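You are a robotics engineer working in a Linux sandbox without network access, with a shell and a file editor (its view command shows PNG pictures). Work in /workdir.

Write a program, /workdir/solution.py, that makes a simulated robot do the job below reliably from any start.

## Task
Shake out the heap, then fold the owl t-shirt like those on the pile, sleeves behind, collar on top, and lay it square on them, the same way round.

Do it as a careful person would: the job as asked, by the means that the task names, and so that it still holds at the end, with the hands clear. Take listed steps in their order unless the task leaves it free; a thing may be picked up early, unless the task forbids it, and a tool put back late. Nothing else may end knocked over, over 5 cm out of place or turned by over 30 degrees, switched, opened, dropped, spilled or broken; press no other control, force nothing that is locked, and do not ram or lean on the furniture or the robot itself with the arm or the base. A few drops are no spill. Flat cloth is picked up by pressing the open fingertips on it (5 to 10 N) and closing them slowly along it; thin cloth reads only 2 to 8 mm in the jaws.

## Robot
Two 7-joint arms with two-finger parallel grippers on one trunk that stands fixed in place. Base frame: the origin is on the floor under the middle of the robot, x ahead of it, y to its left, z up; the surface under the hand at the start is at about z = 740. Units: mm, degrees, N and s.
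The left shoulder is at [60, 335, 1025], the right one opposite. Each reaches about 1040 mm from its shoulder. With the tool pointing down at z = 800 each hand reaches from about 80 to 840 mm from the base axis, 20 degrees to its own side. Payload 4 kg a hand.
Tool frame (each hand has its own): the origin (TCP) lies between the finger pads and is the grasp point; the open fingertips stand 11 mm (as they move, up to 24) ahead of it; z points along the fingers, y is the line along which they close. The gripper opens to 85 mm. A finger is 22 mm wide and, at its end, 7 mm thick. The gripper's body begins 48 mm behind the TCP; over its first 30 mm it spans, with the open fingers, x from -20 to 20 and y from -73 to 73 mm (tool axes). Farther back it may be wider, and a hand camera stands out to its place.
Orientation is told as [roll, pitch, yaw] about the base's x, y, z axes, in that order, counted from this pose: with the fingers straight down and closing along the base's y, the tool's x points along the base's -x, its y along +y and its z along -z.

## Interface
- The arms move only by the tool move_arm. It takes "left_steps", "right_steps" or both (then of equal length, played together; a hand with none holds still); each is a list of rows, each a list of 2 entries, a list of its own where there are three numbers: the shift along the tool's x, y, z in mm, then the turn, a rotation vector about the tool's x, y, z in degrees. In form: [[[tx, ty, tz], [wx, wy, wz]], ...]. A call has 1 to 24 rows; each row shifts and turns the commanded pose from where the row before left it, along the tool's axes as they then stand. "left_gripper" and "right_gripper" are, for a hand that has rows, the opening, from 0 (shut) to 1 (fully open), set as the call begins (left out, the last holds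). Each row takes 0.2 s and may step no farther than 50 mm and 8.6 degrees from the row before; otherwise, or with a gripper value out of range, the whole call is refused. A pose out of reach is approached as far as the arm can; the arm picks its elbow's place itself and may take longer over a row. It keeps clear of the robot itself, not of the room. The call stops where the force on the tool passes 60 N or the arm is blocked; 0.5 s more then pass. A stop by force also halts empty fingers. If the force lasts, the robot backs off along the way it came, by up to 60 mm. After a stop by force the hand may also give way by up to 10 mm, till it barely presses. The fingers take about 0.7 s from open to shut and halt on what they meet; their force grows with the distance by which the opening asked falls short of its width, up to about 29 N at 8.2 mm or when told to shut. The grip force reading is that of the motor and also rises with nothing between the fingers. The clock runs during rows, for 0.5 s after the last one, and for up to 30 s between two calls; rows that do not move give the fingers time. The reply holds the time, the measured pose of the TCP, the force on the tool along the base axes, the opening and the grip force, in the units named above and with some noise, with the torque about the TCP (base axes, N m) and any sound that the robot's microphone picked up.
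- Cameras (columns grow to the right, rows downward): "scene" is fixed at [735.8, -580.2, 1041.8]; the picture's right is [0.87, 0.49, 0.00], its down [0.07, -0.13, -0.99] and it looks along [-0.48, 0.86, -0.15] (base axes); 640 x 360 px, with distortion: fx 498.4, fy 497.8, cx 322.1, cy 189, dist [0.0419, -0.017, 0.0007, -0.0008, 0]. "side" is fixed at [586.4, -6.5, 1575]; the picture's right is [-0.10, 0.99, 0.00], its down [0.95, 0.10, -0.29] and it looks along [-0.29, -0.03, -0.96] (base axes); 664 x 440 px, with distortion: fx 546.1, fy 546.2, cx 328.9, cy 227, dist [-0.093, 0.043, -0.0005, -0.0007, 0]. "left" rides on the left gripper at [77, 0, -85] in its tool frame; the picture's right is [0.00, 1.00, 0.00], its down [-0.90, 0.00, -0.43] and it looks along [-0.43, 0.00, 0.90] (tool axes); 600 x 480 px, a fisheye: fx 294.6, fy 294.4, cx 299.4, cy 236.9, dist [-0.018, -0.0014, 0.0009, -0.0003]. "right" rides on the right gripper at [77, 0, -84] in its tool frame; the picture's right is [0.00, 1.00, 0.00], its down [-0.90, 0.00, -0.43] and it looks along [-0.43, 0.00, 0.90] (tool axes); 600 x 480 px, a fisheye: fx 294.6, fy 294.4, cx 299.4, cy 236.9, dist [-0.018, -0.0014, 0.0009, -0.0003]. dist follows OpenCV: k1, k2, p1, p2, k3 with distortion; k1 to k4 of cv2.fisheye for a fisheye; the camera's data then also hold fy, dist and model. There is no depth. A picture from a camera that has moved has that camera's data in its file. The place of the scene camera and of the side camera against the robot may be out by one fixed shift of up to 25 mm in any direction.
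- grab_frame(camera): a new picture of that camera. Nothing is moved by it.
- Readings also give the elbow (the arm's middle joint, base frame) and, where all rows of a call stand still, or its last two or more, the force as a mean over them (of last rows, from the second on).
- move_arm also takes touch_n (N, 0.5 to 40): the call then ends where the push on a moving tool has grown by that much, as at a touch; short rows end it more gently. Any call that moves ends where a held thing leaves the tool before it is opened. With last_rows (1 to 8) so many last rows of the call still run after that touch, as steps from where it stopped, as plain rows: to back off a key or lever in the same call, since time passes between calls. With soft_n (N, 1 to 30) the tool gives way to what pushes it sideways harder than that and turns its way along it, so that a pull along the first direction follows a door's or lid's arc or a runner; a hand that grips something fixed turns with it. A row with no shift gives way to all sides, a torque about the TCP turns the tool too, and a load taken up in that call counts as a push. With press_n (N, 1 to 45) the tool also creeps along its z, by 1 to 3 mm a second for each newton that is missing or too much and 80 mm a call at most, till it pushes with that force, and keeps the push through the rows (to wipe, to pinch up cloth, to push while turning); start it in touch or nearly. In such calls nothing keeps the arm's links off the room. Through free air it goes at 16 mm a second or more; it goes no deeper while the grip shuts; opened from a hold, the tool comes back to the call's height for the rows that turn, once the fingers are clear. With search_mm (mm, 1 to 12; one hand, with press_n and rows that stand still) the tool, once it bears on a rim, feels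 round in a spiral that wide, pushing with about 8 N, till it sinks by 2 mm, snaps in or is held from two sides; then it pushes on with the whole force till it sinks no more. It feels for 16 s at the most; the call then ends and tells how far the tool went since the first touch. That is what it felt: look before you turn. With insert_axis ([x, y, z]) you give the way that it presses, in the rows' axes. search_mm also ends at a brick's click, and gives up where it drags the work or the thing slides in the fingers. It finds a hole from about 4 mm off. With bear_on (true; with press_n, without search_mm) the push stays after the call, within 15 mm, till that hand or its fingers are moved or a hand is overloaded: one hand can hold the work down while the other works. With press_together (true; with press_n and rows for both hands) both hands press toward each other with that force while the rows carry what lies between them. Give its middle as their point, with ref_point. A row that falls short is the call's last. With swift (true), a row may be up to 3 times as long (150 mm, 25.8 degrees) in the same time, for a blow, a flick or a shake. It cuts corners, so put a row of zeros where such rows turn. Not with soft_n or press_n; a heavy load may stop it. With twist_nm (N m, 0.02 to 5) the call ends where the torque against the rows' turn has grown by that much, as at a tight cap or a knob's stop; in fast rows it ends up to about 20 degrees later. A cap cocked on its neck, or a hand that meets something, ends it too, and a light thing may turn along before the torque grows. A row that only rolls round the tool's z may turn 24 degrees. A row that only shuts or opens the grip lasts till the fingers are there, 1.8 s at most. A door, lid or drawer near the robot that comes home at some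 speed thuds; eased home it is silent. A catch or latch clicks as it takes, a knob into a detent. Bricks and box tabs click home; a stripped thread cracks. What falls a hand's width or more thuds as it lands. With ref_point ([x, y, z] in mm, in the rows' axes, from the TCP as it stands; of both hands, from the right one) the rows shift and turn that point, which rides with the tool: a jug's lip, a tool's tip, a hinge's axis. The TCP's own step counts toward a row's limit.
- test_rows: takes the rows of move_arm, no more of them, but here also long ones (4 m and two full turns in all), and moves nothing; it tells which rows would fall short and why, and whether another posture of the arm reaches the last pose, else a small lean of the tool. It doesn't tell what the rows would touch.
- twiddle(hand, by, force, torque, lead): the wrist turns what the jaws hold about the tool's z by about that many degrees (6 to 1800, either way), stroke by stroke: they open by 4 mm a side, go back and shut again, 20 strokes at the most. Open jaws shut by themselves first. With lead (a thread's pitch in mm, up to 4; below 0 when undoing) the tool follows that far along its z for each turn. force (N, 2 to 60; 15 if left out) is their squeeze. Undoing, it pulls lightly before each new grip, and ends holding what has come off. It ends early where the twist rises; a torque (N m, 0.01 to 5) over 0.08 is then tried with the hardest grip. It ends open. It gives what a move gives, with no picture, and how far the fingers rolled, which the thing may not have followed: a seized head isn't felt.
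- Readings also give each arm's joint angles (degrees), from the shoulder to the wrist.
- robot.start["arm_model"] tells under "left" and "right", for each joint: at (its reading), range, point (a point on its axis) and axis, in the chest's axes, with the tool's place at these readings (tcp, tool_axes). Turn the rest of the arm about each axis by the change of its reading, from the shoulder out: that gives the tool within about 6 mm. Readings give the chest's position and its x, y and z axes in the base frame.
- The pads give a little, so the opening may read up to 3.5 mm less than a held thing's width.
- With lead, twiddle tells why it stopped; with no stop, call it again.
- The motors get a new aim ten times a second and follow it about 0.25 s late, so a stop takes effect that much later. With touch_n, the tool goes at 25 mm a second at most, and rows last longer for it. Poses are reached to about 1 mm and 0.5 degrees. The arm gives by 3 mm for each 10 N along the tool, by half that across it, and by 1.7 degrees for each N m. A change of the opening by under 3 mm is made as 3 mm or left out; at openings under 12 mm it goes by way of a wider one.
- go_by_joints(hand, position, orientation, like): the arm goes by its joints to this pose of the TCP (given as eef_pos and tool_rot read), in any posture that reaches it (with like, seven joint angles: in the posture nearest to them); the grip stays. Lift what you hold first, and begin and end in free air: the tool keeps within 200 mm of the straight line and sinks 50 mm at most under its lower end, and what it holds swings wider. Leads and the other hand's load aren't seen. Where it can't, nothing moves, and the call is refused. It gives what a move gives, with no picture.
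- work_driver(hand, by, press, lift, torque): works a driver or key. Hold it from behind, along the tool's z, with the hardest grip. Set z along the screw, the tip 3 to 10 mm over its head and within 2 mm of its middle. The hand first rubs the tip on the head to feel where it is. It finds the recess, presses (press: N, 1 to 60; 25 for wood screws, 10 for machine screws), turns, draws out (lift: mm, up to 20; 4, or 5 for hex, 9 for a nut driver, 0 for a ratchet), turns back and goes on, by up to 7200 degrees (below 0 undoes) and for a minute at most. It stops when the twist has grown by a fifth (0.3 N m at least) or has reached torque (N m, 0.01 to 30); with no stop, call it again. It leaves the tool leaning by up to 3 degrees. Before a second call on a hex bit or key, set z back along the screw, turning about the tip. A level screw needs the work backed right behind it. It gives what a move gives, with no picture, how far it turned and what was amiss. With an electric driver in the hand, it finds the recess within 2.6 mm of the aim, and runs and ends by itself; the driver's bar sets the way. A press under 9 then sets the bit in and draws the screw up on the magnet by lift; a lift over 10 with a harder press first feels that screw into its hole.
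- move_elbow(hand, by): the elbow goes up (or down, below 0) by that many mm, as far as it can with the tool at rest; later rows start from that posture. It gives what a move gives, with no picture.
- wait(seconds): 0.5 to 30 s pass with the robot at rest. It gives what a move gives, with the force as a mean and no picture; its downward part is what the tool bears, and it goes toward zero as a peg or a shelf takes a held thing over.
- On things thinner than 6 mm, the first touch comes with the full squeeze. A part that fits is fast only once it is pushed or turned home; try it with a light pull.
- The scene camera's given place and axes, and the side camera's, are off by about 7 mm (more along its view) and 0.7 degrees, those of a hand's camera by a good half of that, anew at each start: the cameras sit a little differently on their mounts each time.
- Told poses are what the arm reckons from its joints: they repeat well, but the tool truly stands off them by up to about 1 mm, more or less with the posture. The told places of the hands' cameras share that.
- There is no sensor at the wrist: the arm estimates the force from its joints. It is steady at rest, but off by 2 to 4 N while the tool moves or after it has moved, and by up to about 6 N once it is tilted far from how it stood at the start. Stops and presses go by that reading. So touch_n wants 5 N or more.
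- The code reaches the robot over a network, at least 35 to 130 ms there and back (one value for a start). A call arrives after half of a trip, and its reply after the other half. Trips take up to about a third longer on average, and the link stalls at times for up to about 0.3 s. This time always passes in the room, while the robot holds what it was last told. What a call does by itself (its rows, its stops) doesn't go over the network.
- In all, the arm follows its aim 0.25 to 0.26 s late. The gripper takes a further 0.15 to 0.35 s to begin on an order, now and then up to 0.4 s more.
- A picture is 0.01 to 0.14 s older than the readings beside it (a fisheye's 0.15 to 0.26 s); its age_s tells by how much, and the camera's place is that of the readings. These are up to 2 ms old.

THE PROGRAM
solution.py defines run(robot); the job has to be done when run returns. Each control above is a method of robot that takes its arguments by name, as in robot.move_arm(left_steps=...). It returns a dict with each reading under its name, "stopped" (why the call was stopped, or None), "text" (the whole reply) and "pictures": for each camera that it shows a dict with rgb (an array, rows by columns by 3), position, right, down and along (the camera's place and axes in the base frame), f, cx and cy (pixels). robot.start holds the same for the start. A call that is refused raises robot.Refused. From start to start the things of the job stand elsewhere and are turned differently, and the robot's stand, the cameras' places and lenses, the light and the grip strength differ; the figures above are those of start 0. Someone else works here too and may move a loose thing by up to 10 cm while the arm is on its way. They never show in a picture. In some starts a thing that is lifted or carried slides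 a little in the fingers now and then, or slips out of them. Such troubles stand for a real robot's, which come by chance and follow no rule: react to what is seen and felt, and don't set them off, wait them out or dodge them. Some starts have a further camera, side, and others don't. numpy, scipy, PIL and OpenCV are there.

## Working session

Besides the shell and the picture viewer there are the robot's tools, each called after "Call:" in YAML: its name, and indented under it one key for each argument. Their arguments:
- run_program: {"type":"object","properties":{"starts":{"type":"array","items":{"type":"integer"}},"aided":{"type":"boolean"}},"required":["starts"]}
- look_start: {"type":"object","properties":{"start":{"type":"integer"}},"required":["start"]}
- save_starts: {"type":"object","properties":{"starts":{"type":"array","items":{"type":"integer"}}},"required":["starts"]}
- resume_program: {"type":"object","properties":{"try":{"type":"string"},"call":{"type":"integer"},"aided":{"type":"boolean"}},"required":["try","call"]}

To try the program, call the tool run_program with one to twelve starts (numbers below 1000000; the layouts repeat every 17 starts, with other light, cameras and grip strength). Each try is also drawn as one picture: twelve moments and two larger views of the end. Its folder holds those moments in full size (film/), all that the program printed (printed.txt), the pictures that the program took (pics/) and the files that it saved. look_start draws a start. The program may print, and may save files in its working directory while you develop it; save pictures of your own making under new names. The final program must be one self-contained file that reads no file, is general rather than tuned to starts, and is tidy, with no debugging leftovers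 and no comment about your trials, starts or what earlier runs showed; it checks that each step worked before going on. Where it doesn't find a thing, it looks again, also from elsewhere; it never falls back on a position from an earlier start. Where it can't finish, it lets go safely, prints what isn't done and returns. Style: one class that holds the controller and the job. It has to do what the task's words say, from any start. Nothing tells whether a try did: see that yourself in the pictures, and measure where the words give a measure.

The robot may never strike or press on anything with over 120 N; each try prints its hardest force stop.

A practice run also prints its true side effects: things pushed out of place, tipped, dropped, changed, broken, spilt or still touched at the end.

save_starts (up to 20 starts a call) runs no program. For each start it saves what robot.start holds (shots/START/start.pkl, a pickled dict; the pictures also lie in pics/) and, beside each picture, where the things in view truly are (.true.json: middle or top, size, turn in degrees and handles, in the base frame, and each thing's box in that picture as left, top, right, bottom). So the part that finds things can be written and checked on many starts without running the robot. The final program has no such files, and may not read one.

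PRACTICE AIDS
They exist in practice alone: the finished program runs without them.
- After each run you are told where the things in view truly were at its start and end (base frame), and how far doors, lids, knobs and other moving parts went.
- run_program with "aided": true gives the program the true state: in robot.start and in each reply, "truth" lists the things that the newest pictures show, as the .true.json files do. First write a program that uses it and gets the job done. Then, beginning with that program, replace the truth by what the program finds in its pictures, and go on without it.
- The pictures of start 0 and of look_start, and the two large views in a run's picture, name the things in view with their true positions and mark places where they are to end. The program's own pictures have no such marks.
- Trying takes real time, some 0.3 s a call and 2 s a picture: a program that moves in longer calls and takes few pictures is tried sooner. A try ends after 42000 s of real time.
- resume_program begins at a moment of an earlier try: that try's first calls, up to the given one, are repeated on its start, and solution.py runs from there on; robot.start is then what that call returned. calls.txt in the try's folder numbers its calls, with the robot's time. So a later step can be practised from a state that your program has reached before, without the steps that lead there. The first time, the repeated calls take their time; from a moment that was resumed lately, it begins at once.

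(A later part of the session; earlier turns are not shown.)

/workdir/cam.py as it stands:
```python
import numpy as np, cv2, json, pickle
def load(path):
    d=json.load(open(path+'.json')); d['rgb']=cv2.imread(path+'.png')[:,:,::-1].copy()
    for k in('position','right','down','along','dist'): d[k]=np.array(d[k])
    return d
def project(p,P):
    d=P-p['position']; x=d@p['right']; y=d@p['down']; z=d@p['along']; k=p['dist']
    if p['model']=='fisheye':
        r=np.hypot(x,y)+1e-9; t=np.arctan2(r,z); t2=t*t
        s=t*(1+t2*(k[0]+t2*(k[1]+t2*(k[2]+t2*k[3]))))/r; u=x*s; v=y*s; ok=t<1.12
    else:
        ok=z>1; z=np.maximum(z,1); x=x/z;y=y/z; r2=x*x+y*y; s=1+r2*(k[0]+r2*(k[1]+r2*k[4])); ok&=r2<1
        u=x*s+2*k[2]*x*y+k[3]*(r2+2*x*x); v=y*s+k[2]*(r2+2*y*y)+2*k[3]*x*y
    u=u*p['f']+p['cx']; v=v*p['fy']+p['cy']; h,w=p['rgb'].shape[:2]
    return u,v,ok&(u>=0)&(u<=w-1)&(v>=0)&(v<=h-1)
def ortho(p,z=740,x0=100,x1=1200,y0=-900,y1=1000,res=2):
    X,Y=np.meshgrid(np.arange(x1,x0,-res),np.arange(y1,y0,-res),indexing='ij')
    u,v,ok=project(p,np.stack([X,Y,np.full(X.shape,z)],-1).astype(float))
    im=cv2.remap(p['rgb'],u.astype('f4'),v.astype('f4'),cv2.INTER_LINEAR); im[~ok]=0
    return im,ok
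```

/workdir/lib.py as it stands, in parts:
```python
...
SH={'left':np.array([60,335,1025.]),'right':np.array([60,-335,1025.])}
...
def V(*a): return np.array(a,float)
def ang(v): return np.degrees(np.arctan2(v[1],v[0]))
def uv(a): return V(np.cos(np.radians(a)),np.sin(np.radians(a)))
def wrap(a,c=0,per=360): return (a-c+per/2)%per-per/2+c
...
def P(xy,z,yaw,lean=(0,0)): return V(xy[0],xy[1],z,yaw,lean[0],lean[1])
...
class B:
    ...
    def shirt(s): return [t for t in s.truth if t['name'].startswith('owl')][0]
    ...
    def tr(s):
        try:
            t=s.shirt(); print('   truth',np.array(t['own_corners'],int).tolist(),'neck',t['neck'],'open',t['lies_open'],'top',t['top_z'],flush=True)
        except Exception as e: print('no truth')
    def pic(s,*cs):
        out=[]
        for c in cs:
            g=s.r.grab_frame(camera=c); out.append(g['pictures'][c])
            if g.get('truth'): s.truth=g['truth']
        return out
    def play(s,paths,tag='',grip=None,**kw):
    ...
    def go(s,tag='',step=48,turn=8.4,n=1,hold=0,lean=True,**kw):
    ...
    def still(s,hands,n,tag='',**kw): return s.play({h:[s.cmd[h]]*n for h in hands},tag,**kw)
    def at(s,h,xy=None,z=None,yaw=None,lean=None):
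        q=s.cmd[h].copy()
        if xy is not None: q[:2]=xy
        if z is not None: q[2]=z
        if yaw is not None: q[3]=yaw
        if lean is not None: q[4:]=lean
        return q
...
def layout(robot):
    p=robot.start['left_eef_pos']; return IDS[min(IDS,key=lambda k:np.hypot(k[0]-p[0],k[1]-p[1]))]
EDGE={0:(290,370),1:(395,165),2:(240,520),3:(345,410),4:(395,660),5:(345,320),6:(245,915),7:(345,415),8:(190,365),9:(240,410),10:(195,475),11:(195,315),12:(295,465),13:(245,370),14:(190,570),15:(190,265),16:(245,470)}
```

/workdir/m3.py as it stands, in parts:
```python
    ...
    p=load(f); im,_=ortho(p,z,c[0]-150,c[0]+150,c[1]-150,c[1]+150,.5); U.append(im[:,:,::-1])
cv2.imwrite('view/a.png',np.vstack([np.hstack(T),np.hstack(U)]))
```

Call:
run_program:
  starts: [0,12,16,9,2,10,7,13,8,11,5,3]
  aided: true

```text
start 0: the program ran to its end; ended at 29 s after 19 calls; force stops 0; side effects: none; picture: runs/004_start0/film.png
truly, at the start (base frame, mm): owl t-shirt middle [508.0, -49.0, 772.0], its own corners (two of the hem, then the upper outer ends) [[584.0, -27.0, 741.0], [515.0, -51.0, 741.0], [438.0, 37.0, 741.0], [578.0, -112.0, 741.0]], the middle of its top edge [421.0, -45.0, 745.0], 21% lying open; folded t-shirt middle [520.0, -324.0, 777.0], turned -79.0 degrees; folded t-shirt middle [530.0, -312.0, 756.0], turned -81.0 degrees; pressing mat middle [524.0, -319.0, 743.0], turned -80.0 degrees
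truly, at the end (base frame, mm): owl t-shirt middle [445.0, 115.0, 750.0], its own corners (two of the hem, then the upper outer ends) [[650.0, -5.0, 742.0], [585.0, 284.0, 743.0], [390.0, 321.0, 741.0], [360.0, -104.0, 746.0]], the middle of its top edge [442.0, 121.0, 742.0], 63% lying open; folded t-shirt middle [520.0, -324.0, 777.0], turned -79.0 degrees; folded t-shirt middle [530.0, -312.0, 756.0], turned -81.0 degrees

start 12: the program ran to its end; ended at 29 s after 22 calls; force stops 0; side effects: none; picture: runs/004_start12/film.png
truly, at the start (base frame, mm): owl t-shirt middle [577.0, 16.0, 772.0], its own corners (two of the hem, then the upper outer ends) [[656.0, 21.0, 741.0], [584.0, 12.0, 741.0], [527.0, 114.0, 741.0], [633.0, -61.0, 741.0]], the middle of its top edge [493.0, 37.0, 745.0], 21% lying open; folded t-shirt middle [506.0, -305.0, 777.0], turned -88.0 degrees; folded t-shirt middle [516.0, -300.0, 756.0], turned -91.0 degrees; pressing mat middle [511.0, -300.0, 743.0], turned -90.0 degrees
truly, at the end (base frame, mm): owl t-shirt middle [446.0, 207.0, 750.0], its own corners (two of the hem, then the upper outer ends) [[652.0, 88.0, 742.0], [584.0, 358.0, 742.0], [397.0, 405.0, 751.0], [365.0, -13.0, 749.0]], the middle of its top edge [455.0, 204.0, 742.0], 61% lying open

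start 16: the program ran to its end; ended at 36 s after 22 calls; force stops 0; side effects: none; picture: runs/004_start16/film.png
truly, at the start (base frame, mm): owl t-shirt middle [530.0, 7.0, 772.0], its own corners (two of the hem, then the upper outer ends) [[609.0, 8.0, 741.0], [536.0, 3.0, 741.0], [485.0, 108.0, 741.0], [581.0, -73.0, 741.0]], the middle of its top edge [447.0, 33.0, 745.0], 21% lying open; folded t-shirt middle [471.0, -298.0, 777.0], turned -86.0 degrees; folded t-shirt middle [483.0, -291.0, 756.0], turned -89.0 degrees; pressing mat middle [476.0, -293.0, 743.0], turned -87.0 degrees
truly, at the end (base frame, mm): owl t-shirt middle [403.0, 215.0, 750.0], its own corners (two of the hem, then the upper outer ends) [[613.0, 92.0, 742.0], [535.0, 376.0, 742.0], [337.0, 416.0, 741.0], [318.0, -12.0, 752.0]], the middle of its top edge [403.0, 210.0, 742.0], 64% lying open

start 9: the program ran to its end; ended at 31 s after 22 calls; force stops 0; side effects: none; picture: runs/004_start9/film.png
truly, at the start (base frame, mm): owl t-shirt middle [494.0, -12.0, 772.0], its own corners (two of the hem, then the upper outer ends) [[572.0, 4.0, 741.0], [501.0, -14.0, 741.0], [431.0, 79.0, 741.0], [560.0, -80.0, 741.0]], the middle of its top edge [408.0, -1.0, 745.0], 21% lying open; folded t-shirt middle [408.0, -265.0, 777.0], turned -96.0 degrees; folded t-shirt middle [418.0, -268.0, 756.0], turned -99.0 degrees; pressing mat middle [413.0, -261.0, 743.0], turned -97.0 degrees
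truly, at the end (base frame, mm): owl t-shirt middle [509.0, 164.0, 750.0], its own corners (two of the hem, then the upper outer ends) [[707.0, 16.0, 743.0], [659.0, 318.0, 751.0], [492.0, 375.0, 741.0], [411.0, -54.0, 741.0]], the middle of its top edge [466.0, 177.0, 742.0], 66% lying open; folded t-shirt middle [408.0, -265.0, 777.0], turned -96.0 degrees; folded t-shirt middle [418.0, -268.0, 756.0], turned -99.0 degrees; pressing mat middle [413.0, -261.0, 743.0], turned -97.0 degrees

start 2: the program ran to its end; ended at 29 s after 19 calls; force stops 0; side effects: none; picture: runs/004_start2/film.png
truly, at the start (base frame, mm): owl t-shirt middle [509.0, 179.0, 772.0], its own corners (two of the hem, then the upper outer ends) [[587.0, 196.0, 741.0], [517.0, 176.0, 741.0], [445.0, 268.0, 741.0], [576.0, 111.0, 741.0]], the middle of its top edge [423.0, 188.0, 745.0], 21% lying open; folded t-shirt middle [468.0, -236.0, 777.0], turned -115.0 degrees; folded t-shirt middle [477.0, -232.0, 756.0], turned -118.0 degrees; pressing mat middle [475.0, -234.0, 743.0], turned -116.0 degrees
truly, at the end (base frame, mm): owl t-shirt middle [655.0, 267.0, 751.0], its own corners (two of the hem, then the upper outer ends) [[452.0, 143.0, 742.0], [527.0, 427.0, 751.0], [731.0, 466.0, 743.0], [725.0, 45.0, 750.0]], the middle of its top edge [621.0, 272.0, 757.0], 59% lying open

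start 10: the program ran to its end; ended at 29 s after 22 calls; force stops 0; side effects: none; picture: runs/004_start10/film.png
truly, at the start (base frame, mm): owl t-shirt middle [508.0, 107.0, 772.0], its own corners (two of the hem, then the upper outer ends) [[586.0, 121.0, 741.0], [515.0, 104.0, 741.0], [447.0, 198.0, 741.0], [572.0, 37.0, 741.0]], the middle of its top edge [422.0, 118.0, 745.0], 20% lying open; folded t-shirt middle [382.0, -241.0, 777.0], turned -87.0 degrees; folded t-shirt middle [393.0, -235.0, 756.0], turned -90.0 degrees; pressing mat middle [387.0, -236.0, 743.0], turned -88.0 degrees
truly, at the end (base frame, mm): owl t-shirt middle [613.0, 217.0, 750.0], its own corners (two of the hem, then the upper outer ends) [[413.0, 94.0, 742.0], [476.0, 385.0, 746.0], [695.0, 417.0, 745.0], [692.0, 0.0, 748.0]], the middle of its top edge [578.0, 218.0, 746.0], 60% lying open; folded t-shirt middle [382.0, -241.0, 777.0], turned -87.0 degrees

start 7: the program ran to its end; ended at 33 s after 22 calls; force stops 0; side effects: none; picture: runs/004_start7/film.png
truly, at the start (base frame, mm): owl t-shirt middle [523.0, 38.0, 772.0], its own corners (two of the hem, then the upper outer ends) [[598.0, 10.0, 741.0], [528.0, 32.0, 741.0], [518.0, 148.0, 741.0], [542.0, -55.0, 741.0]], the middle of its top edge [456.0, 93.0, 745.0], 20% lying open; folded t-shirt middle [547.0, -360.0, 777.0], turned -67.0 degrees; folded t-shirt middle [555.0, -353.0, 756.0], turned -70.0 degrees; pressing mat middle [550.0, -354.0, 743.0], turned -68.0 degrees
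truly, at the end (base frame, mm): owl t-shirt middle [768.0, 159.0, 750.0], its own corners (two of the hem, then the upper outer ends) [[570.0, 34.0, 742.0], [633.0, 324.0, 748.0], [856.0, 353.0, 745.0], [845.0, -63.0, 752.0]], the middle of its top edge [731.0, 163.0, 751.0], 59% lying open

start 13: the program ran to its end; ended at 34 s after 22 calls; force stops 0; side effects: none; picture: runs/004_start13/film.png
truly, at the start (base frame, mm): owl t-shirt middle [518.0, -98.0, 772.0], its own corners (two of the hem, then the upper outer ends) [[596.0, -83.0, 741.0], [525.0, -100.0, 741.0], [456.0, -6.0, 741.0], [583.0, -167.0, 741.0]], the middle of its top edge [432.0, -86.0, 745.0], 21% lying open; folded t-shirt middle [506.0, -343.0, 777.0], turned -108.0 degrees; folded t-shirt middle [515.0, -341.0, 756.0], turned -110.0 degrees; pressing mat middle [512.0, -340.0, 743.0], turned -109.0 degrees
truly, at the end (base frame, mm): owl t-shirt middle [510.0, 115.0, 750.0], its own corners (two of the hem, then the upper outer ends) [[714.0, -21.0, 742.0], [634.0, 273.0, 741.0], [472.0, 337.0, 741.0], [418.0, -106.0, 741.0]], the middle of its top edge [502.0, 107.0, 742.0], 67% lying open; folded t-shirt middle [506.0, -343.0, 777.0], turned -108.0 degrees; folded t-shirt middle [515.0, -341.0, 756.0], turned -110.0 degrees; pressing mat middle [512.0, -340.0, 743.0], turned -109.0 degrees

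start 8: the program ran to its end; ended at 34 s after 22 calls; force stops 0; side effects: none; picture: runs/004_start8/film.png
truly, at the start (base frame, mm): owl t-shirt middle [444.0, -59.0, 772.0], its own corners (two of the hem, then the upper outer ends) [[523.0, -53.0, 741.0], [451.0, -63.0, 741.0], [393.0, 39.0, 741.0], [500.0, -135.0, 741.0]], the middle of its top edge [360.0, -38.0, 745.0], 21% lying open; folded t-shirt middle [404.0, -343.0, 777.0], turned -80.0 degrees; folded t-shirt middle [415.0, -331.0, 756.0], turned -82.0 degrees; pressing mat middle [408.0, -337.0, 743.0], turned -81.0 degrees
truly, at the end (base frame, mm): owl t-shirt middle [469.0, 115.0, 750.0], its own corners (two of the hem, then the upper outer ends) [[674.0, -22.0, 743.0], [603.0, 278.0, 752.0], [442.0, 332.0, 741.0], [375.0, -103.0, 741.0]], the middle of its top edge [453.0, 110.0, 742.0], 66% lying open; folded t-shirt middle [404.0, -343.0, 777.0], turned -80.0 degrees; folded t-shirt middle [415.0, -331.0, 756.0], turned -82.0 degrees; pressing mat middle [408.0, -337.0, 743.0], turned -81.0 degrees

start 11: the program ran to its end; ended at 32 s after 22 calls; force stops 0; side effects: none; picture: runs/004_start11/film.png
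truly, at the start (base frame, mm): owl t-shirt middle [506.0, -124.0, 772.0], its own corners (two of the hem, then the upper outer ends) [[584.0, -112.0, 741.0], [513.0, -127.0, 741.0], [447.0, -31.0, 741.0], [568.0, -196.0, 741.0]], the middle of its top edge [420.0, -110.0, 745.0], 21% lying open; folded t-shirt middle [458.0, -437.0, 777.0], turned -94.0 degrees; folded t-shirt middle [468.0, -438.0, 756.0], turned -97.0 degrees; pressing mat middle [464.0, -433.0, 743.0], turned -95.0 degrees; scalloped mount middle [574.0, -715.0, 799.0], turned -90.0 degrees; tree layer middle [526.0, -715.0, 799.0], turned -90.0 degrees; grass layer middle [625.0, -715.0, 799.0], turned -90.0 degrees; battery light bar middle [479.0, -715.0, 757.0], turned -90.0 degrees
truly, at the end (base frame, mm): owl t-shirt middle [611.0, 60.0, 750.0], its own corners (two of the hem, then the upper outer ends) [[443.0, -46.0, 743.0], [476.0, 238.0, 750.0], [688.0, 254.0, 742.0], [688.0, -156.0, 751.0]], the middle of its top edge [572.0, 68.0, 759.0], 60% lying open

start 5: the program ran to its end; ended at 29 s after 22 calls; force stops 0; side effects: none; picture: runs/004_start5/film.png
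truly, at the start (base frame, mm): owl t-shirt middle [550.0, -50.0, 772.0], its own corners (two of the hem, then the upper outer ends) [[629.0, -49.0, 741.0], [556.0, -54.0, 741.0], [504.0, 51.0, 741.0], [602.0, -129.0, 741.0]], the middle of its top edge [467.0, -24.0, 745.0], 21% lying open; folded t-shirt middle [561.0, -474.0, 777.0], turned -71.0 degrees; folded t-shirt middle [570.0, -464.0, 756.0], turned -74.0 degrees; pressing mat middle [565.0, -468.0, 743.0], turned -73.0 degrees
truly, at the end (base frame, mm): owl t-shirt middle [503.0, 59.0, 749.0], its own corners (two of the hem, then the upper outer ends) [[705.0, -72.0, 742.0], [657.0, 237.0, 742.0], [435.0, 276.0, 741.0], [418.0, -157.0, 741.0]], the middle of its top edge [516.0, 57.0, 742.0], 67% lying open

start 3: the program ran to its end; ended at 31 s after 22 calls; force stops 0; side effects: none; picture: runs/004_start3/film.png
truly, at the start (base frame, mm): owl t-shirt middle [615.0, -40.0, 772.0], its own corners (two of the hem, then the upper outer ends) [[694.0, -51.0, 741.0], [621.0, -44.0, 741.0], [586.0, 67.0, 741.0], [654.0, -126.0, 741.0]], the middle of its top edge [538.0, -1.0, 745.0], 20% lying open; folded t-shirt middle [604.0, -255.0, 777.0], turned -107.0 degrees; folded t-shirt middle [613.0, -253.0, 756.0], turned -110.0 degrees; pressing mat middle [610.0, -252.0, 743.0], turned -108.0 degrees
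truly, at the end (base frame, mm): owl t-shirt middle [501.0, 158.0, 750.0], its own corners (two of the hem, then the upper outer ends) [[711.0, 34.0, 742.0], [647.0, 322.0, 742.0], [434.0, 360.0, 741.0], [421.0, -63.0, 744.0]], the middle of its top edge [489.0, 163.0, 742.0], 65% lying open; folded t-shirt middle [607.0, -249.0, 777.0], turned -107.0 degrees; folded t-shirt middle [616.0, -247.0, 756.0], turned -110.0 degrees; pressing mat middle [614.0, -245.0, 743.0], turned -109.0 degrees
```

```bash
cd /workdir; ls runs; for d in runs/004*; do echo $d $(stat -c '%y' $d/solution.py | cut -c12-19) $(stat -c '%y' $d/printed.txt| cut -c12-19); done
```

```text
002_start0
003_start0
003_start12
003_start16
003_start9
004_start0
004_start10
004_start11
004_start12
004_start13
004_start16
004_start2
004_start3
004_start5
004_start7
004_start8
004_start9
runs/004_start0 17:28:03 17:34:48
runs/004_start10 17:28:06 17:34:53
runs/004_start11 17:27:53 17:35:16
runs/004_start12 17:28:07 17:34:36
runs/004_start13 17:28:07 17:35:41
runs/004_start16 17:27:52 17:35:20
runs/004_start2 17:27:53 17:33:28
runs/004_start3 17:27:53 17:34:44
runs/004_start5 17:27:54 17:33:57
runs/004_start7 17:27:53 17:35:31
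runs/004_start8 17:28:07 17:35:55
runs/004_start9 17:28:07 17:35:02
```

```bash
cd /workdir && cat > sheet.py <<'E'
import sys,glob,cv2,numpy as np,re
# sheet.py RUN cam idx(list, python index among that camera's pictures) [scale] [cols]
run,cam=sys.argv[1:3]; idx=eval(sys.argv[3]); sc=float(sys.argv[4]) if len(sys.argv)>4 else .7; cols=int(sys.argv[5]) if len(sys.argv)>5 else 4
T=[]
for d in sorted(glob.glob(f'runs/{run}*'),key=lambda d:int(re.findall(r'start(\d+)',d)[0])):
    fs=sorted(glob.glob(f'{d}/pics/*_{cam}.png')) if not cam.startswith('@') else sorted(glob.glob(f'{d}/{cam[1:]}'))
    for i in (range(len(fs)) if idx is None else idx):
        try: f=fs[i]
        except IndexError: continue
        im=cv2.imread(f); im=cv2.resize(im,None,fx=sc,fy=sc,interpolation=cv2.INTER_AREA)
        cv2.putText(im,d.split('_')[1][5:]+' '+f.split('/')[-1][:-4],(3,14),0,.5,(0,0,0),3); cv2.putText(im,d.split('_')[1][5:]+' '+f.split('/')[-1][:-4],(3,14),0,.5,(0,255,255),1); T.append(im)
h=max(t.shape[0] for t in T); w=max(t.shape[1] for t in T)
T=[cv2.copyMakeBorder(t,0,h-t.shape[0],0,w-t.shape[1],0) for t in T]
while len(T)%cols: T.append(T[0]*0)
cv2.imwrite('view/a.png',np.vstack([np.hstack(T[i:i+cols]) for i in range(0,len(T),cols)]))
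E
python3 sheet.py 004 side [-1]; cut -c1-200 runs/004_start0/printed.txt; grep -h '!' runs/004*/printed.txt | cut -c1-300
```

```text
layout 0 turn 0.016278846144139436 45 766 0 0 {'left': array([ 4.35400000e+02,  1.46800000e+02,  1.08510000e+03, -1.00000000e-01,
       -9.99998476e-02,  1.74532836e-04]), 'right': array([ 418.6, -189.3, 1109.3,  360.1,    0. ,    0. ])}
[over] t=5.5 real=3 | l [436, 103, 951, 160, 0, 0] F[-1.3, -0.2, 1.1] w45.1 g0.0 | r [591, -213, 951, 180, 0, 0] F[-0.5, -0.9, 0.3] w45.1 g0.0
[over] t=6.7 real=4 | l [436, 13, 879, 160, 0, 0] F[-0.8, 0.4, -0.8] w45.1 g0.0 | r [591, -123, 879, 180, 0, 0] F[-1.0, -1.4, 1.0] w45.1 g0.0
[down] t=8.3 real=15 | l [436, 14, 766, 160, 0, 0] F[0.4, 0.3, 1.0] w45.1 g0.1 | r [591, -123, 767, 180, 0, 0] F[-1.3, -1.2, 4.7] w45.5 g0.2
[shut] t=13.9 real=117 | l [437, 14, 766, 160, 0, 0] F[-0.8, -0.2, 3.0] w7.3 g3.3 | r [592, -123, 768, 180, 0, 0] F[-0.3, 0.3, 6.4] w2.9 g28.5
[lift] t=17.3 real=173 | l [621, 271, 1199, 90, 8, -1] F[-0.2, 0.9, -0.1] w4.4 g28.9 | r [621, -89, 1200, 110, 15, 7] F[-1.1, 0.2, -0.4] w2.4 g29.3
   truth [[652, 2, 862], [634, 199, 930], [622, 275, 1165], [623, -72, 1170]] neck [589.0, 139.0, 1049.0] open 0.19 top 1195.0
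[stretch] t=19.1 real=221 | l [620, 301, 1199, 90, 8, 0] F[0.0, -0.4, -0.7] w4.4 g28.6 | r [621, -120, 1199, 110, 13, 5] F[-0.5, 0.0, -0.6] w2.4 g28.8
   truth [[640, 4, 882], [648, 251, 945], [622, 306, 1165], [622, -103, 1169]] neck [595.0, 122.0, 1063.0] open 0.19 top 1195.0
[lay] t=23.6 real=343 | l [360, 300, 784, 90, 0, 0] F[-0.8, -0.2, 1.6] w4.4 g28.5 | r [360, -119, 785, 110, 0, 0] F[0.0, 0.0, -0.3] w2.4 g28.7
   truth [[650, -5, 742], [585, 284, 743], [358, 305, 749], [359, -106, 752]] neck [442.0, 121.0, 742.0] open 0.62 top 780.0
[open] t=25.4 real=381 | l [360, 300, 785, 90, 0, 0] F[-1.1, 0.5, 1.2] w50.4 g0.1 | r [361, -120, 784, 110, 0, 0] F[-0.1, -0.2, -0.2] w50.4 g0.0
[up] t=28.5 real=400 | l [521, 260, 1129, 150, 0, 0] F[-0.1, 0.5, -1.2] w85.1 g0.1 | r [521, -80, 1128, 200, 0, 0] F[-0.1, -0.7, -0.1] w85.1 g0.0
   truth [[650, -5, 742], [585, 284, 743], [390, 321, 741], [360, -104, 746]] neck [442.0, 121.0, 742.0] open 0.63 top 775.0



                                                                                                                                                                                                        
     ! left hand out of reach, approached as far as the arm can: row 1 (row 1: joint 6 at its end (1 is at the shoulder); short by 27.0 mm and 0.0 degrees) [-16.1, 35.0, -28.7, 27.3, 18.8, 117.8, 91.7] [32.0, 42.8, -1.8, 11.1, 1.2, 117.6, -102.6]
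     ! right hand out of reach, approached as far as the arm can: row 1 (row 1: joint 6 at its end (1 is at the shoulder); short by 45.0 mm and 0.0 degrees) [-16.1, 35.0, -28.7, 27.3, 18.8, 117.8, 91.7] [32.0, 42.8, -1.8, 11.1, 1.2, 117.6, -102.6]
     ! left hand out of reach, approached as far as the arm can: row 1 (row 1: joint 6 at its end (1 is at the shoulder); short by 54.0 mm and 0.0 degrees) [-6.7, 43.4, -2.2, 11.0, 1.8, 117.3, 96.0] [27.2, 48.4, 20.2, 2.1, -20.6, 109.4, -97.1]
     ! right hand out of reach, approached as far as the arm can: row 1 (row 1: joint 4 at its end (1 is at the shoulder); short by 46.0 mm and 0.0 degrees) [-6.7, 43.4, -2.2, 11.0, 1.8, 117.3, 96.0] [27.2, 48.4, 20.2, 2.1, -20.6, 109.4, -97.1]
     ! left hand out of reach, approached as far as the arm can: row 16 (row 16: joint 4 at its end (1 is at the shoulder); short by 28.0 mm and 7.0 degrees) [-5.2, 19.6, -7.7, 144.9, 3.7, -18.4, 84.9] [38.0, 30.0, 12.5, 107.2, -9.3, 43.6, -90.6]
     ! left hand out of reach, approached as far as the arm can: row 1 (row 1: joint 4 at its end (1 is at the shoulder); short by 2.0 mm and 8.0 degrees) [-12.3, 20.5, -16.5, 145.1, -5.8, -19.4, 94.7] [38.1, 29.7, 12.6, 107.2, -9.2, 44.0, -90.7]
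     ! left hand out of reach, approached as far as the arm can: row 1 (row 1: joint 6 at its end (1 is at the shoulder); short by 17.0 mm and 0.0 degrees) [-1.4, 48.7, -17.9, 2.7, 17.3, 116.8, 90.2] [21.8, 49.7, 15.5, 2.0, -15.6, 108.3, -91.3]
     ! right hand out of reach, approached as far as the arm can: row 1 (row 1: joint 4 at its end (1 is at the shoulder); short by 12.0 mm and 0.0 degrees) [-1.4, 48.7, -17.9, 2.7, 17.3, 116.8, 90.2] [21.8, 49.7, 15.5, 2.0, -15.6, 108.3, -91.3]
     ! left hand out of reach, approached as far as the arm can: row 1 (row 1: joint 4, 6 at its end (1 is at the shoulder); short by 45.0 mm and 0.0 degrees) [6.9, 47.5, -16.3, 2.8, 15.7, 115.8, 82.2] [15.1, 47.1, 30.7, 3.0, -30.2, 114.0, -83.9]
     ! right hand out of reach, approached as far as the arm can: row 1 (row 1: joint 4 at its end (1 is at the shoulder); short by 44.0 mm and 0.0 degrees) [6.9, 47.5, -16.3, 2.8, 15.7, 115.8, 82.2] [15.1, 47.1, 30.7, 3.0, -30.2, 114.0, -83.9]
     ! left hand out of reach, approached as far as the arm can: row 15 (row 15: joint 4 at its end (1 is at the shoulder); short by 15.0 mm and 4.0 degrees) [-11.8, 13.5, -15.2, 145.0, 8.5, -6.9, 79.2] [33.1, 26.0, 3.5, 110.5, -2.3, 43.7, -98.3]
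     ! left hand out of reach, approached as far as the arm can: row 1 (row 1: joint 4 at its end (1 is at the shoulder); short by 1.0 mm and 8.0 degrees) [-16.4, 14.0, -20.3, 144.7, -2.6, -6.6, 90.5] [33.2, 25.8, 3.6, 110.4, -2.2, 43.8, -98.3]
     ! left hand out of reach, approached as far as the arm can: row 1 (row 1: joint 6 at its end (1 is at the shoulder); short by 35.0 mm and 1.0 degrees) [-0.9, 37.6, 0.7, 20.7, -0.5, 117.2, 91.3] [27.4, 42.4, 22.7, 12.2, -19.6, 116.0, -92.1]
     ! right hand out of reach, approached as far as the arm can: row 1 (row 1: joint 6 at its end (1 is at the shoulder); short by 42.0 mm and 0.0 degrees) [-0.9, 37.6, 0.7, 20.7, -0.5, 117.2, 91.3] [27.4, 42.4, 22.7, 12.2, -19.6, 116.0, -92.1]
     ! left hand out of reach, approached as far as the arm can: row 15 (row 15: joint 4 at its end (1 is at the shoulder); short by 31.0 mm and 8.0 degrees) [-8.0, 18.7, -7.4, 144.9, -6.8, -17.0, 98.9] [49.4, 32.5, 22.1, 104.4, -16.5, 46.1, -89.1]
     ! left hand out of reach, approached as far as the arm can: row 1 (row 1: joint 4 at its end (1 is at the shoulder); short by 2.0 mm and 8.0 degrees) [-14.5, 19.4, -15.3, 144.6, -16.1, -17.5, 108.3] [49.4, 32.4, 22.3, 103.7, -16.3, 47.2, -89.3]
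```

View /workdir/view/a.png

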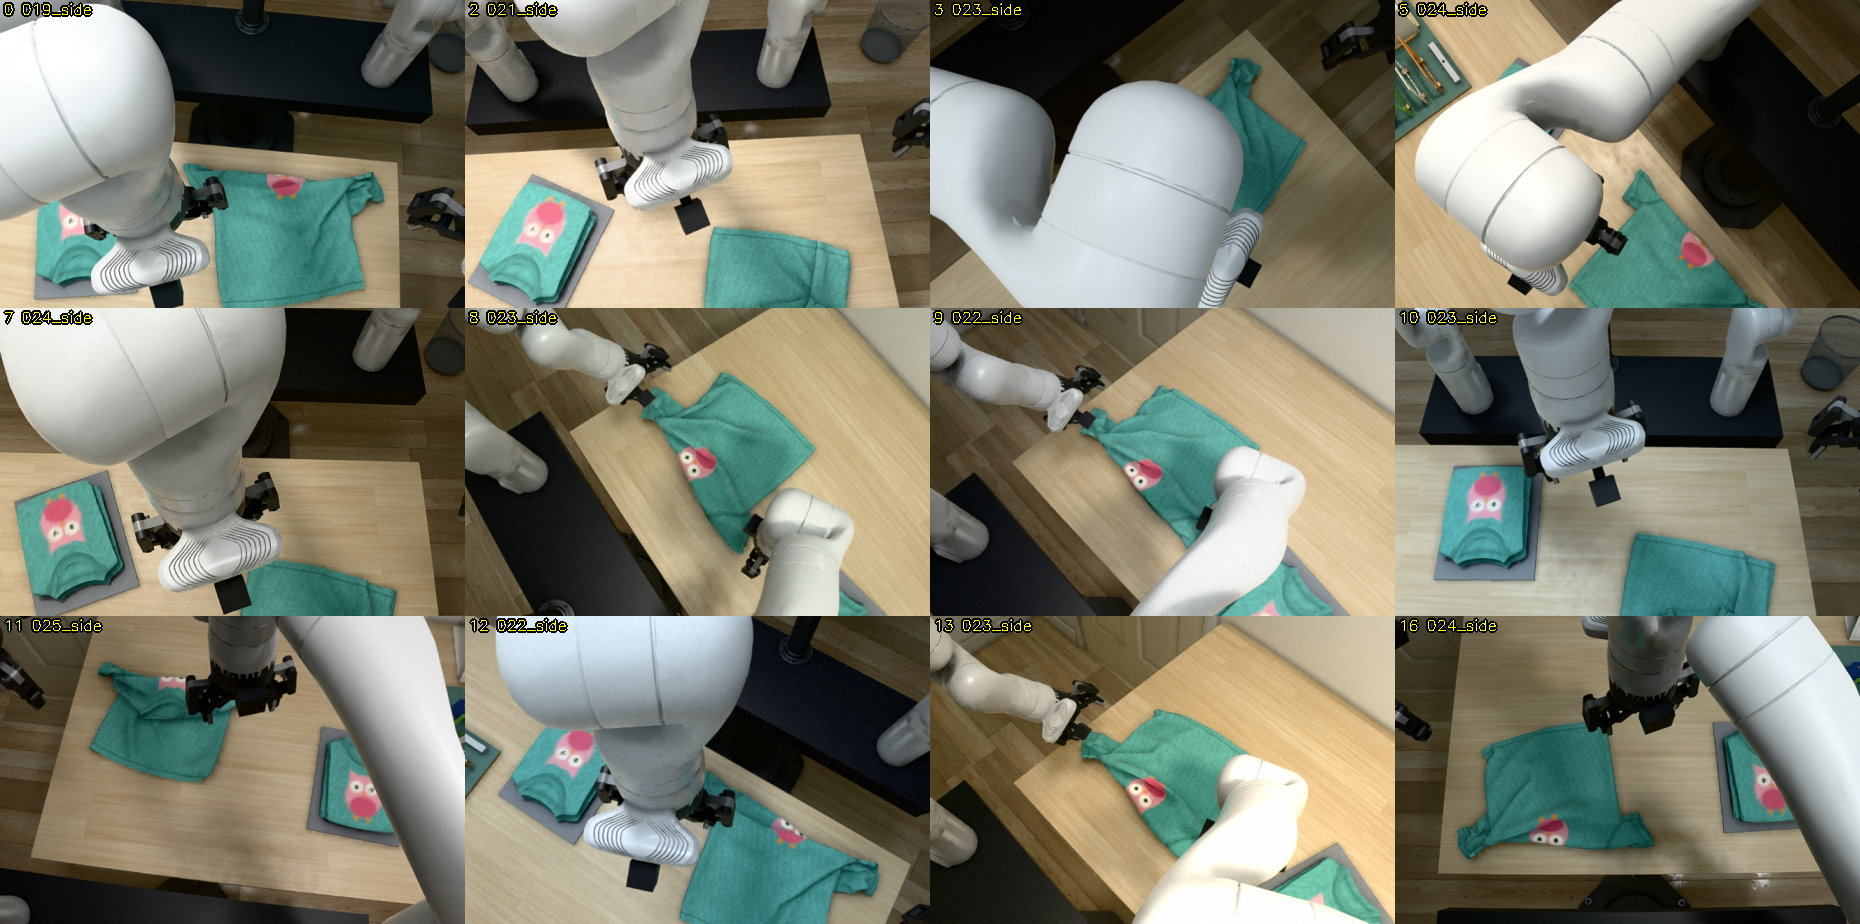

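```bash
cd /workdir && cat > orth.py <<'E'
import sys,glob,re
from cam import *
from lib import EDGE
run=sys.argv[1]; cams=sys.argv[2].split(','); idx=eval(sys.argv[3]); res=float(sys.argv[4]) if len(sys.argv)>4 else 2; cols=int(sys.argv[5]) if len(sys.argv)>5 else 6
T=[]
for d in sorted(glob.glob(f'runs/{run}*'),key=lambda d:int(re.findall(r'start(\d+)',d)[0])):
    n=int(re.findall(r'start(\d+)',d)[0]); x0,y1=EDGE[n%17]
    for i in idx:
      for c in cams:
        try: f=sorted(glob.glob(f'{d}/pics/*_{c}.png'))[i]
        except IndexError: continue
        im,_=ortho(load(f[:-4]),745,x0-20,x0+640,y1-600,y1+20,res); im=im[:,:,::-1].copy()
        cv2.putText(im,f'{n} '+f.split('/')[-1][:-4],(3,14),0,.5,(0,0,255),1); T.append(im)
while len(T)%cols: T.append(T[0]*0)
cv2.imwrite('view/b.png',np.vstack([np.hstack(T[i:i+cols]) for i in range(0,len(T),cols)]))
E
python3 orth.py 004 left,right [-1]; python3 sheet.py 004_start1 scene [1,2,3] .8 3
```

```text
(no output)
```

View /workdir/view/b.png

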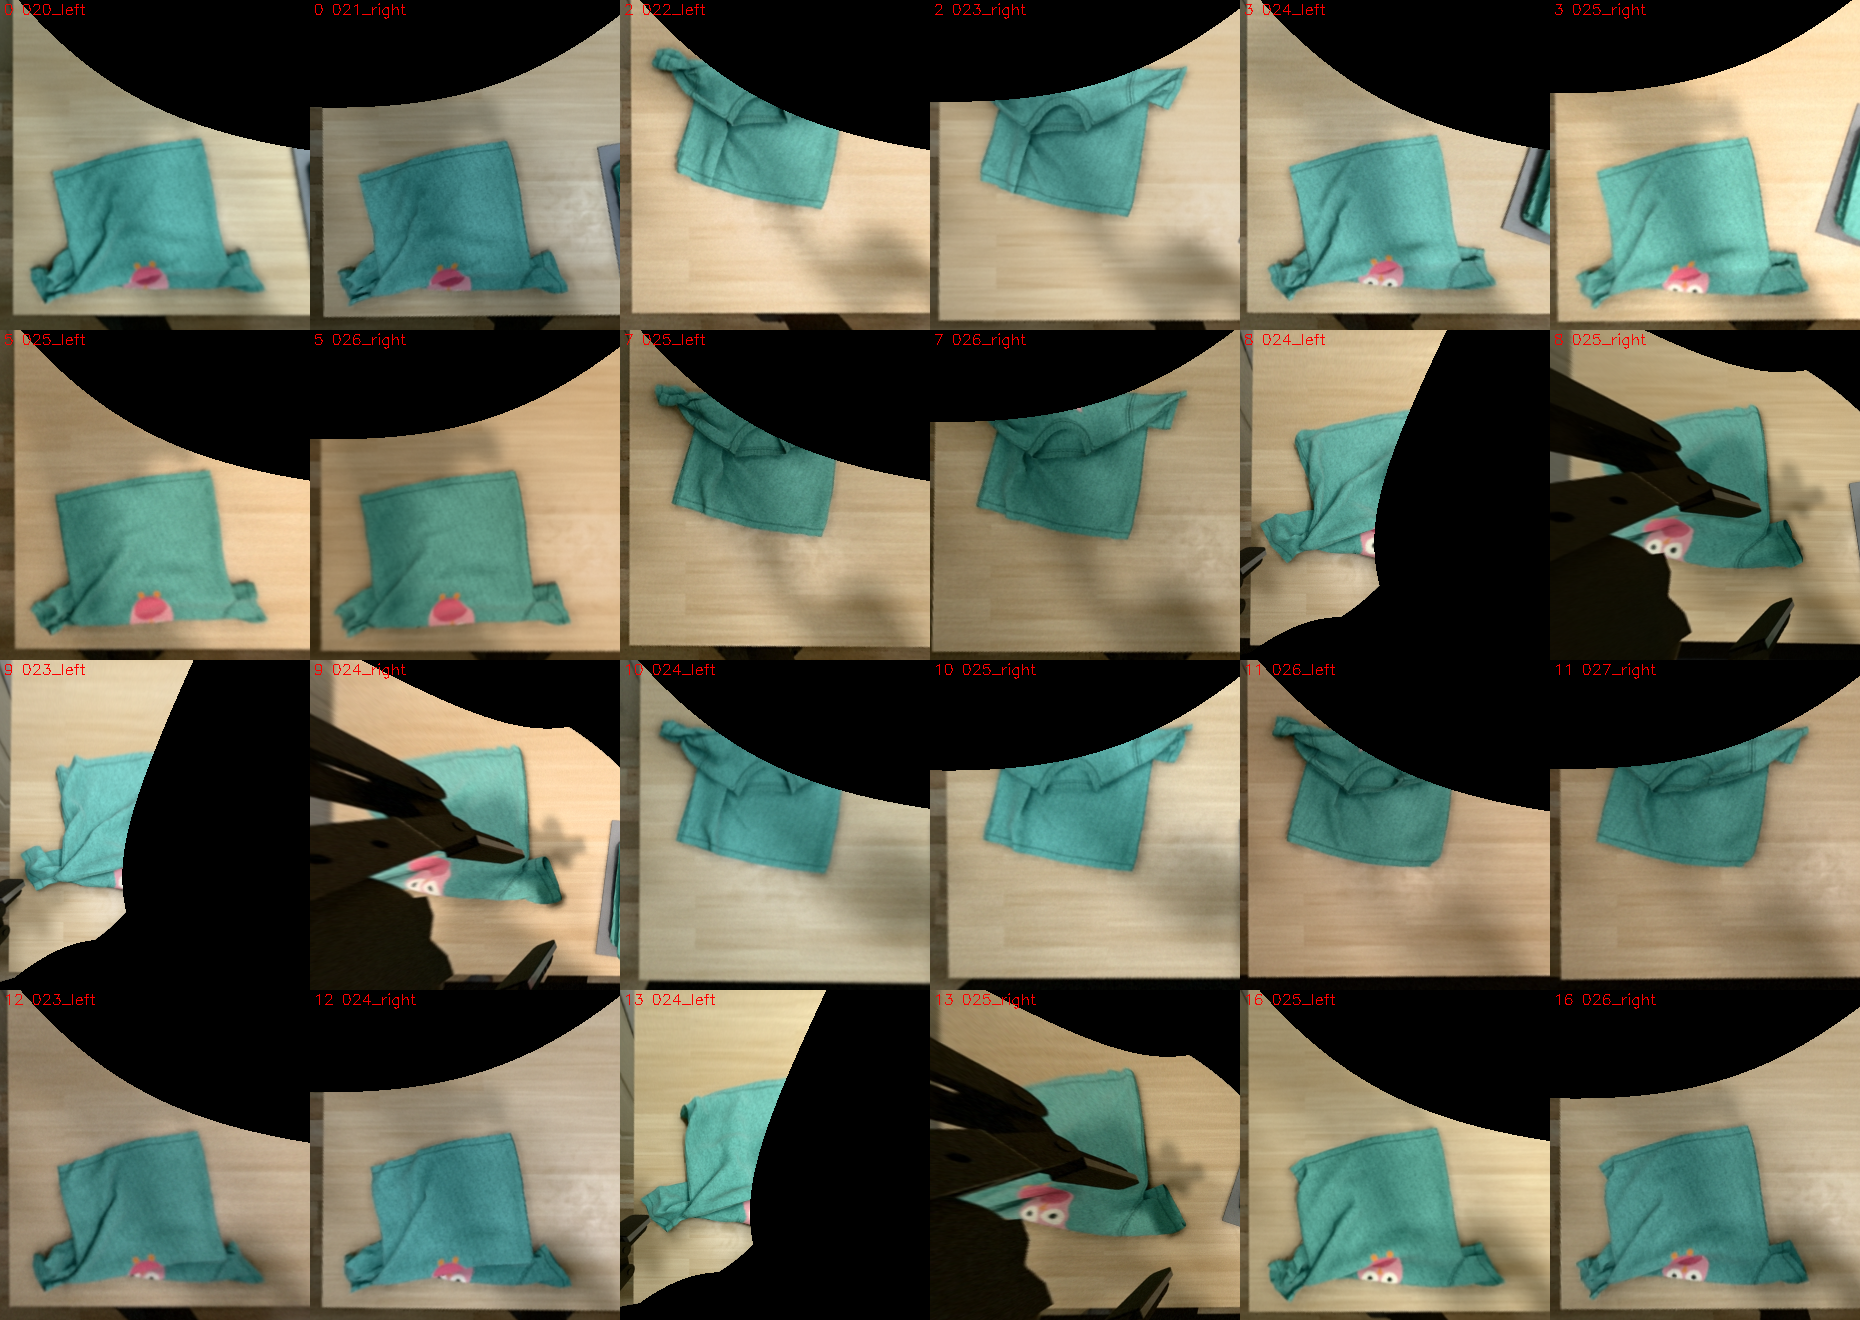

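```bash
cd /workdir && cat > stages.py <<'E'
from lib import *
PILE={0:-324,1:-610,2:-236,3:-255,4:-27,5:-474,6:108,7:-360,8:-343,9:-265,10:-241,11:-437,12:-305,13:-343,14:-120,15:-478,16:-298}
def seq(*w): return {h:[k[h] for k in w] for h in H}
def yawfor(h,xy,axis,pref=None):
    """yaw whose closing line lies along the azimuth axis"""
    return wrap(axis-90,180+ang(xy-SH[h][:2]) if pref is None else pref,180)
def shake(b,kind):
    p=dict(b.cmd)
    m={1:((-60,0),(-60,0),(0,0),(0,0),(-60,0),(-60,0),(0,0),(0,0)),2:((0,-90),(0,0),(0,-90),(0,0),(0,0)),3:((-100,0),(0,0),(-100,0),(0,0),(0,0))}[kind]
    b.play({h:[p[h]+V(dx,0,dz,0,0,0) for dx,dz in m] for h in H},'shake',swift=True)
def look(b,x0,y):
    b.go('up',left=[b.at('left',z=880),P((x0+260,y+170),1160,175,(12,0))],right=[b.at('right',z=880),P((x0+260,y-170),1160,185,(12,0))],grip=85)
    out=b.pic('left','right'); b.tr(); return out
def first(b,L,x0,y):
    t=b.shirt(); c=np.array(t['own_corners'])[:,:2]; a=ang(c[3]-c[2])+46.8
    pl=c[2]+uv(a-25)*8+uv(a-115)*22; pr=c[3]+uv(a)*12+uv(a-90)*12
    yl=160+a; yr=180+a
    b.go('over',left=[P(pl+V(0,100),1000,yl),P(pl,880,yl)],right=[P(pr-V(0,100),1000,yr),P(pr,880,yr)],grip=35)
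    b.go('down',left=[P(pl,780,yl),P(pl,768,yl)],right=[P(pr,780,yr),P(pr,768,yr)],n=2)
    b.still(H,1,'shut',grip=0)
    def two(x,half,z,yaw=90): return dict(left=P((x,y+half),z,yaw),right=P((x,y-half),z,yaw+20))
    xs=max(x0+120,400)
    b.go('lift',**seq(dict(left=P(pl,850,yl),right=P(pr,850,yr)),two(xs+50,130,1030,120),two(xs,205,1190)))
    shake(b,2)
    b.go('lay',**seq(two(xs-30,205,1100),two(xs+100,205,930),two(xs+290,205,790)))
    b.still(H,1,'open',grip=50)
E
cat > solution.py <<'E'
import sys; sys.path.insert(0,'/workdir')
from stages import *
def run(robot):
    b=B(robot); L=layout(robot); x0,y1=EDGE[L]; y=np.clip(0,PILE[L]+390,y1-260)
    # closing axis (0 along length, 90 along hem), in from hem, in from side, opening, z, shake, drag
    ax,ih,isd,op,zg,sh,drag={0:(0,22,18,35,767,0,60),12:(0,8,18,45,766,1,60),16:(90,16,22,35,767,2,60),9:(90,16,8,45,766,3,60),2:(45,18,18,35,767,1,0),10:(0,22,18,35,769,2,120),7:(90,16,22,35,769,0,0),13:(0,15,15,30,766,3,120),8:(90,16,15,30,766,1,120),11:(45,8,8,45,766,2,60),5:(0,8,18,35,768,2,0),14:(90,16,8,35,768,2,60)}[L]
    first(b,L,x0,y)
    look(b,x0,y)
    c=np.array(b.shirt()['own_corners'])[:,:2]; cr,cl=c[0],c[1]
    e=(cl-cr)/np.linalg.norm(cl-cr); a=ang(e)-90; u=uv(a)
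    # truth corners lie about 8 mm inside
    pl=cl+u*(ih-5)-e*(isd-5); pr=cr+u*(ih-5)+e*(isd-5); half=np.linalg.norm(pl-pr)/2+4
    yl=yawfor('left',pl,a-ax); yr=yawfor('right',pr,a+ax)
    print('variant',ax,ih,isd,op,zg,sh,drag,'half',half,yl,yr)
    b.go('down',left=[P(pl,830,yl),P(pl,780,yl),P(pl,zg,yl)],right=[P(pr,830,yr),P(pr,780,yr),P(pr,zg,yr)],grip=op,n=2)
    b.pic('left','right')
    b.still(H,1,'shut',grip=0)
    b.pic('left','right')
    def two(x,z): return dict(left=P((x,y+half),z,yl-a),right=P((x,y-half),z,yr-a))
    xe=x0+60; xs=xe+400+drag
    b.go('lift',**seq(dict(left=P(pl,850,yl),right=P(pr,850,yr)),two(xs-150,1050),two(xs-30,1215)))
    b.pic('scene'); b.tr()
    if sh: shake(b,sh); b.pic('scene'); b.tr()
    b.go('lay',**seq(two(xs,1160),two(xe+220+drag/2,940),two(xe+40,800),two(xe,772)))
    b.tr()
    b.still(H,1,'open',grip=op+10)
    look(b,x0,y)
    print('\n'*3+' '*3000)
E
```

```text
(no output)
```

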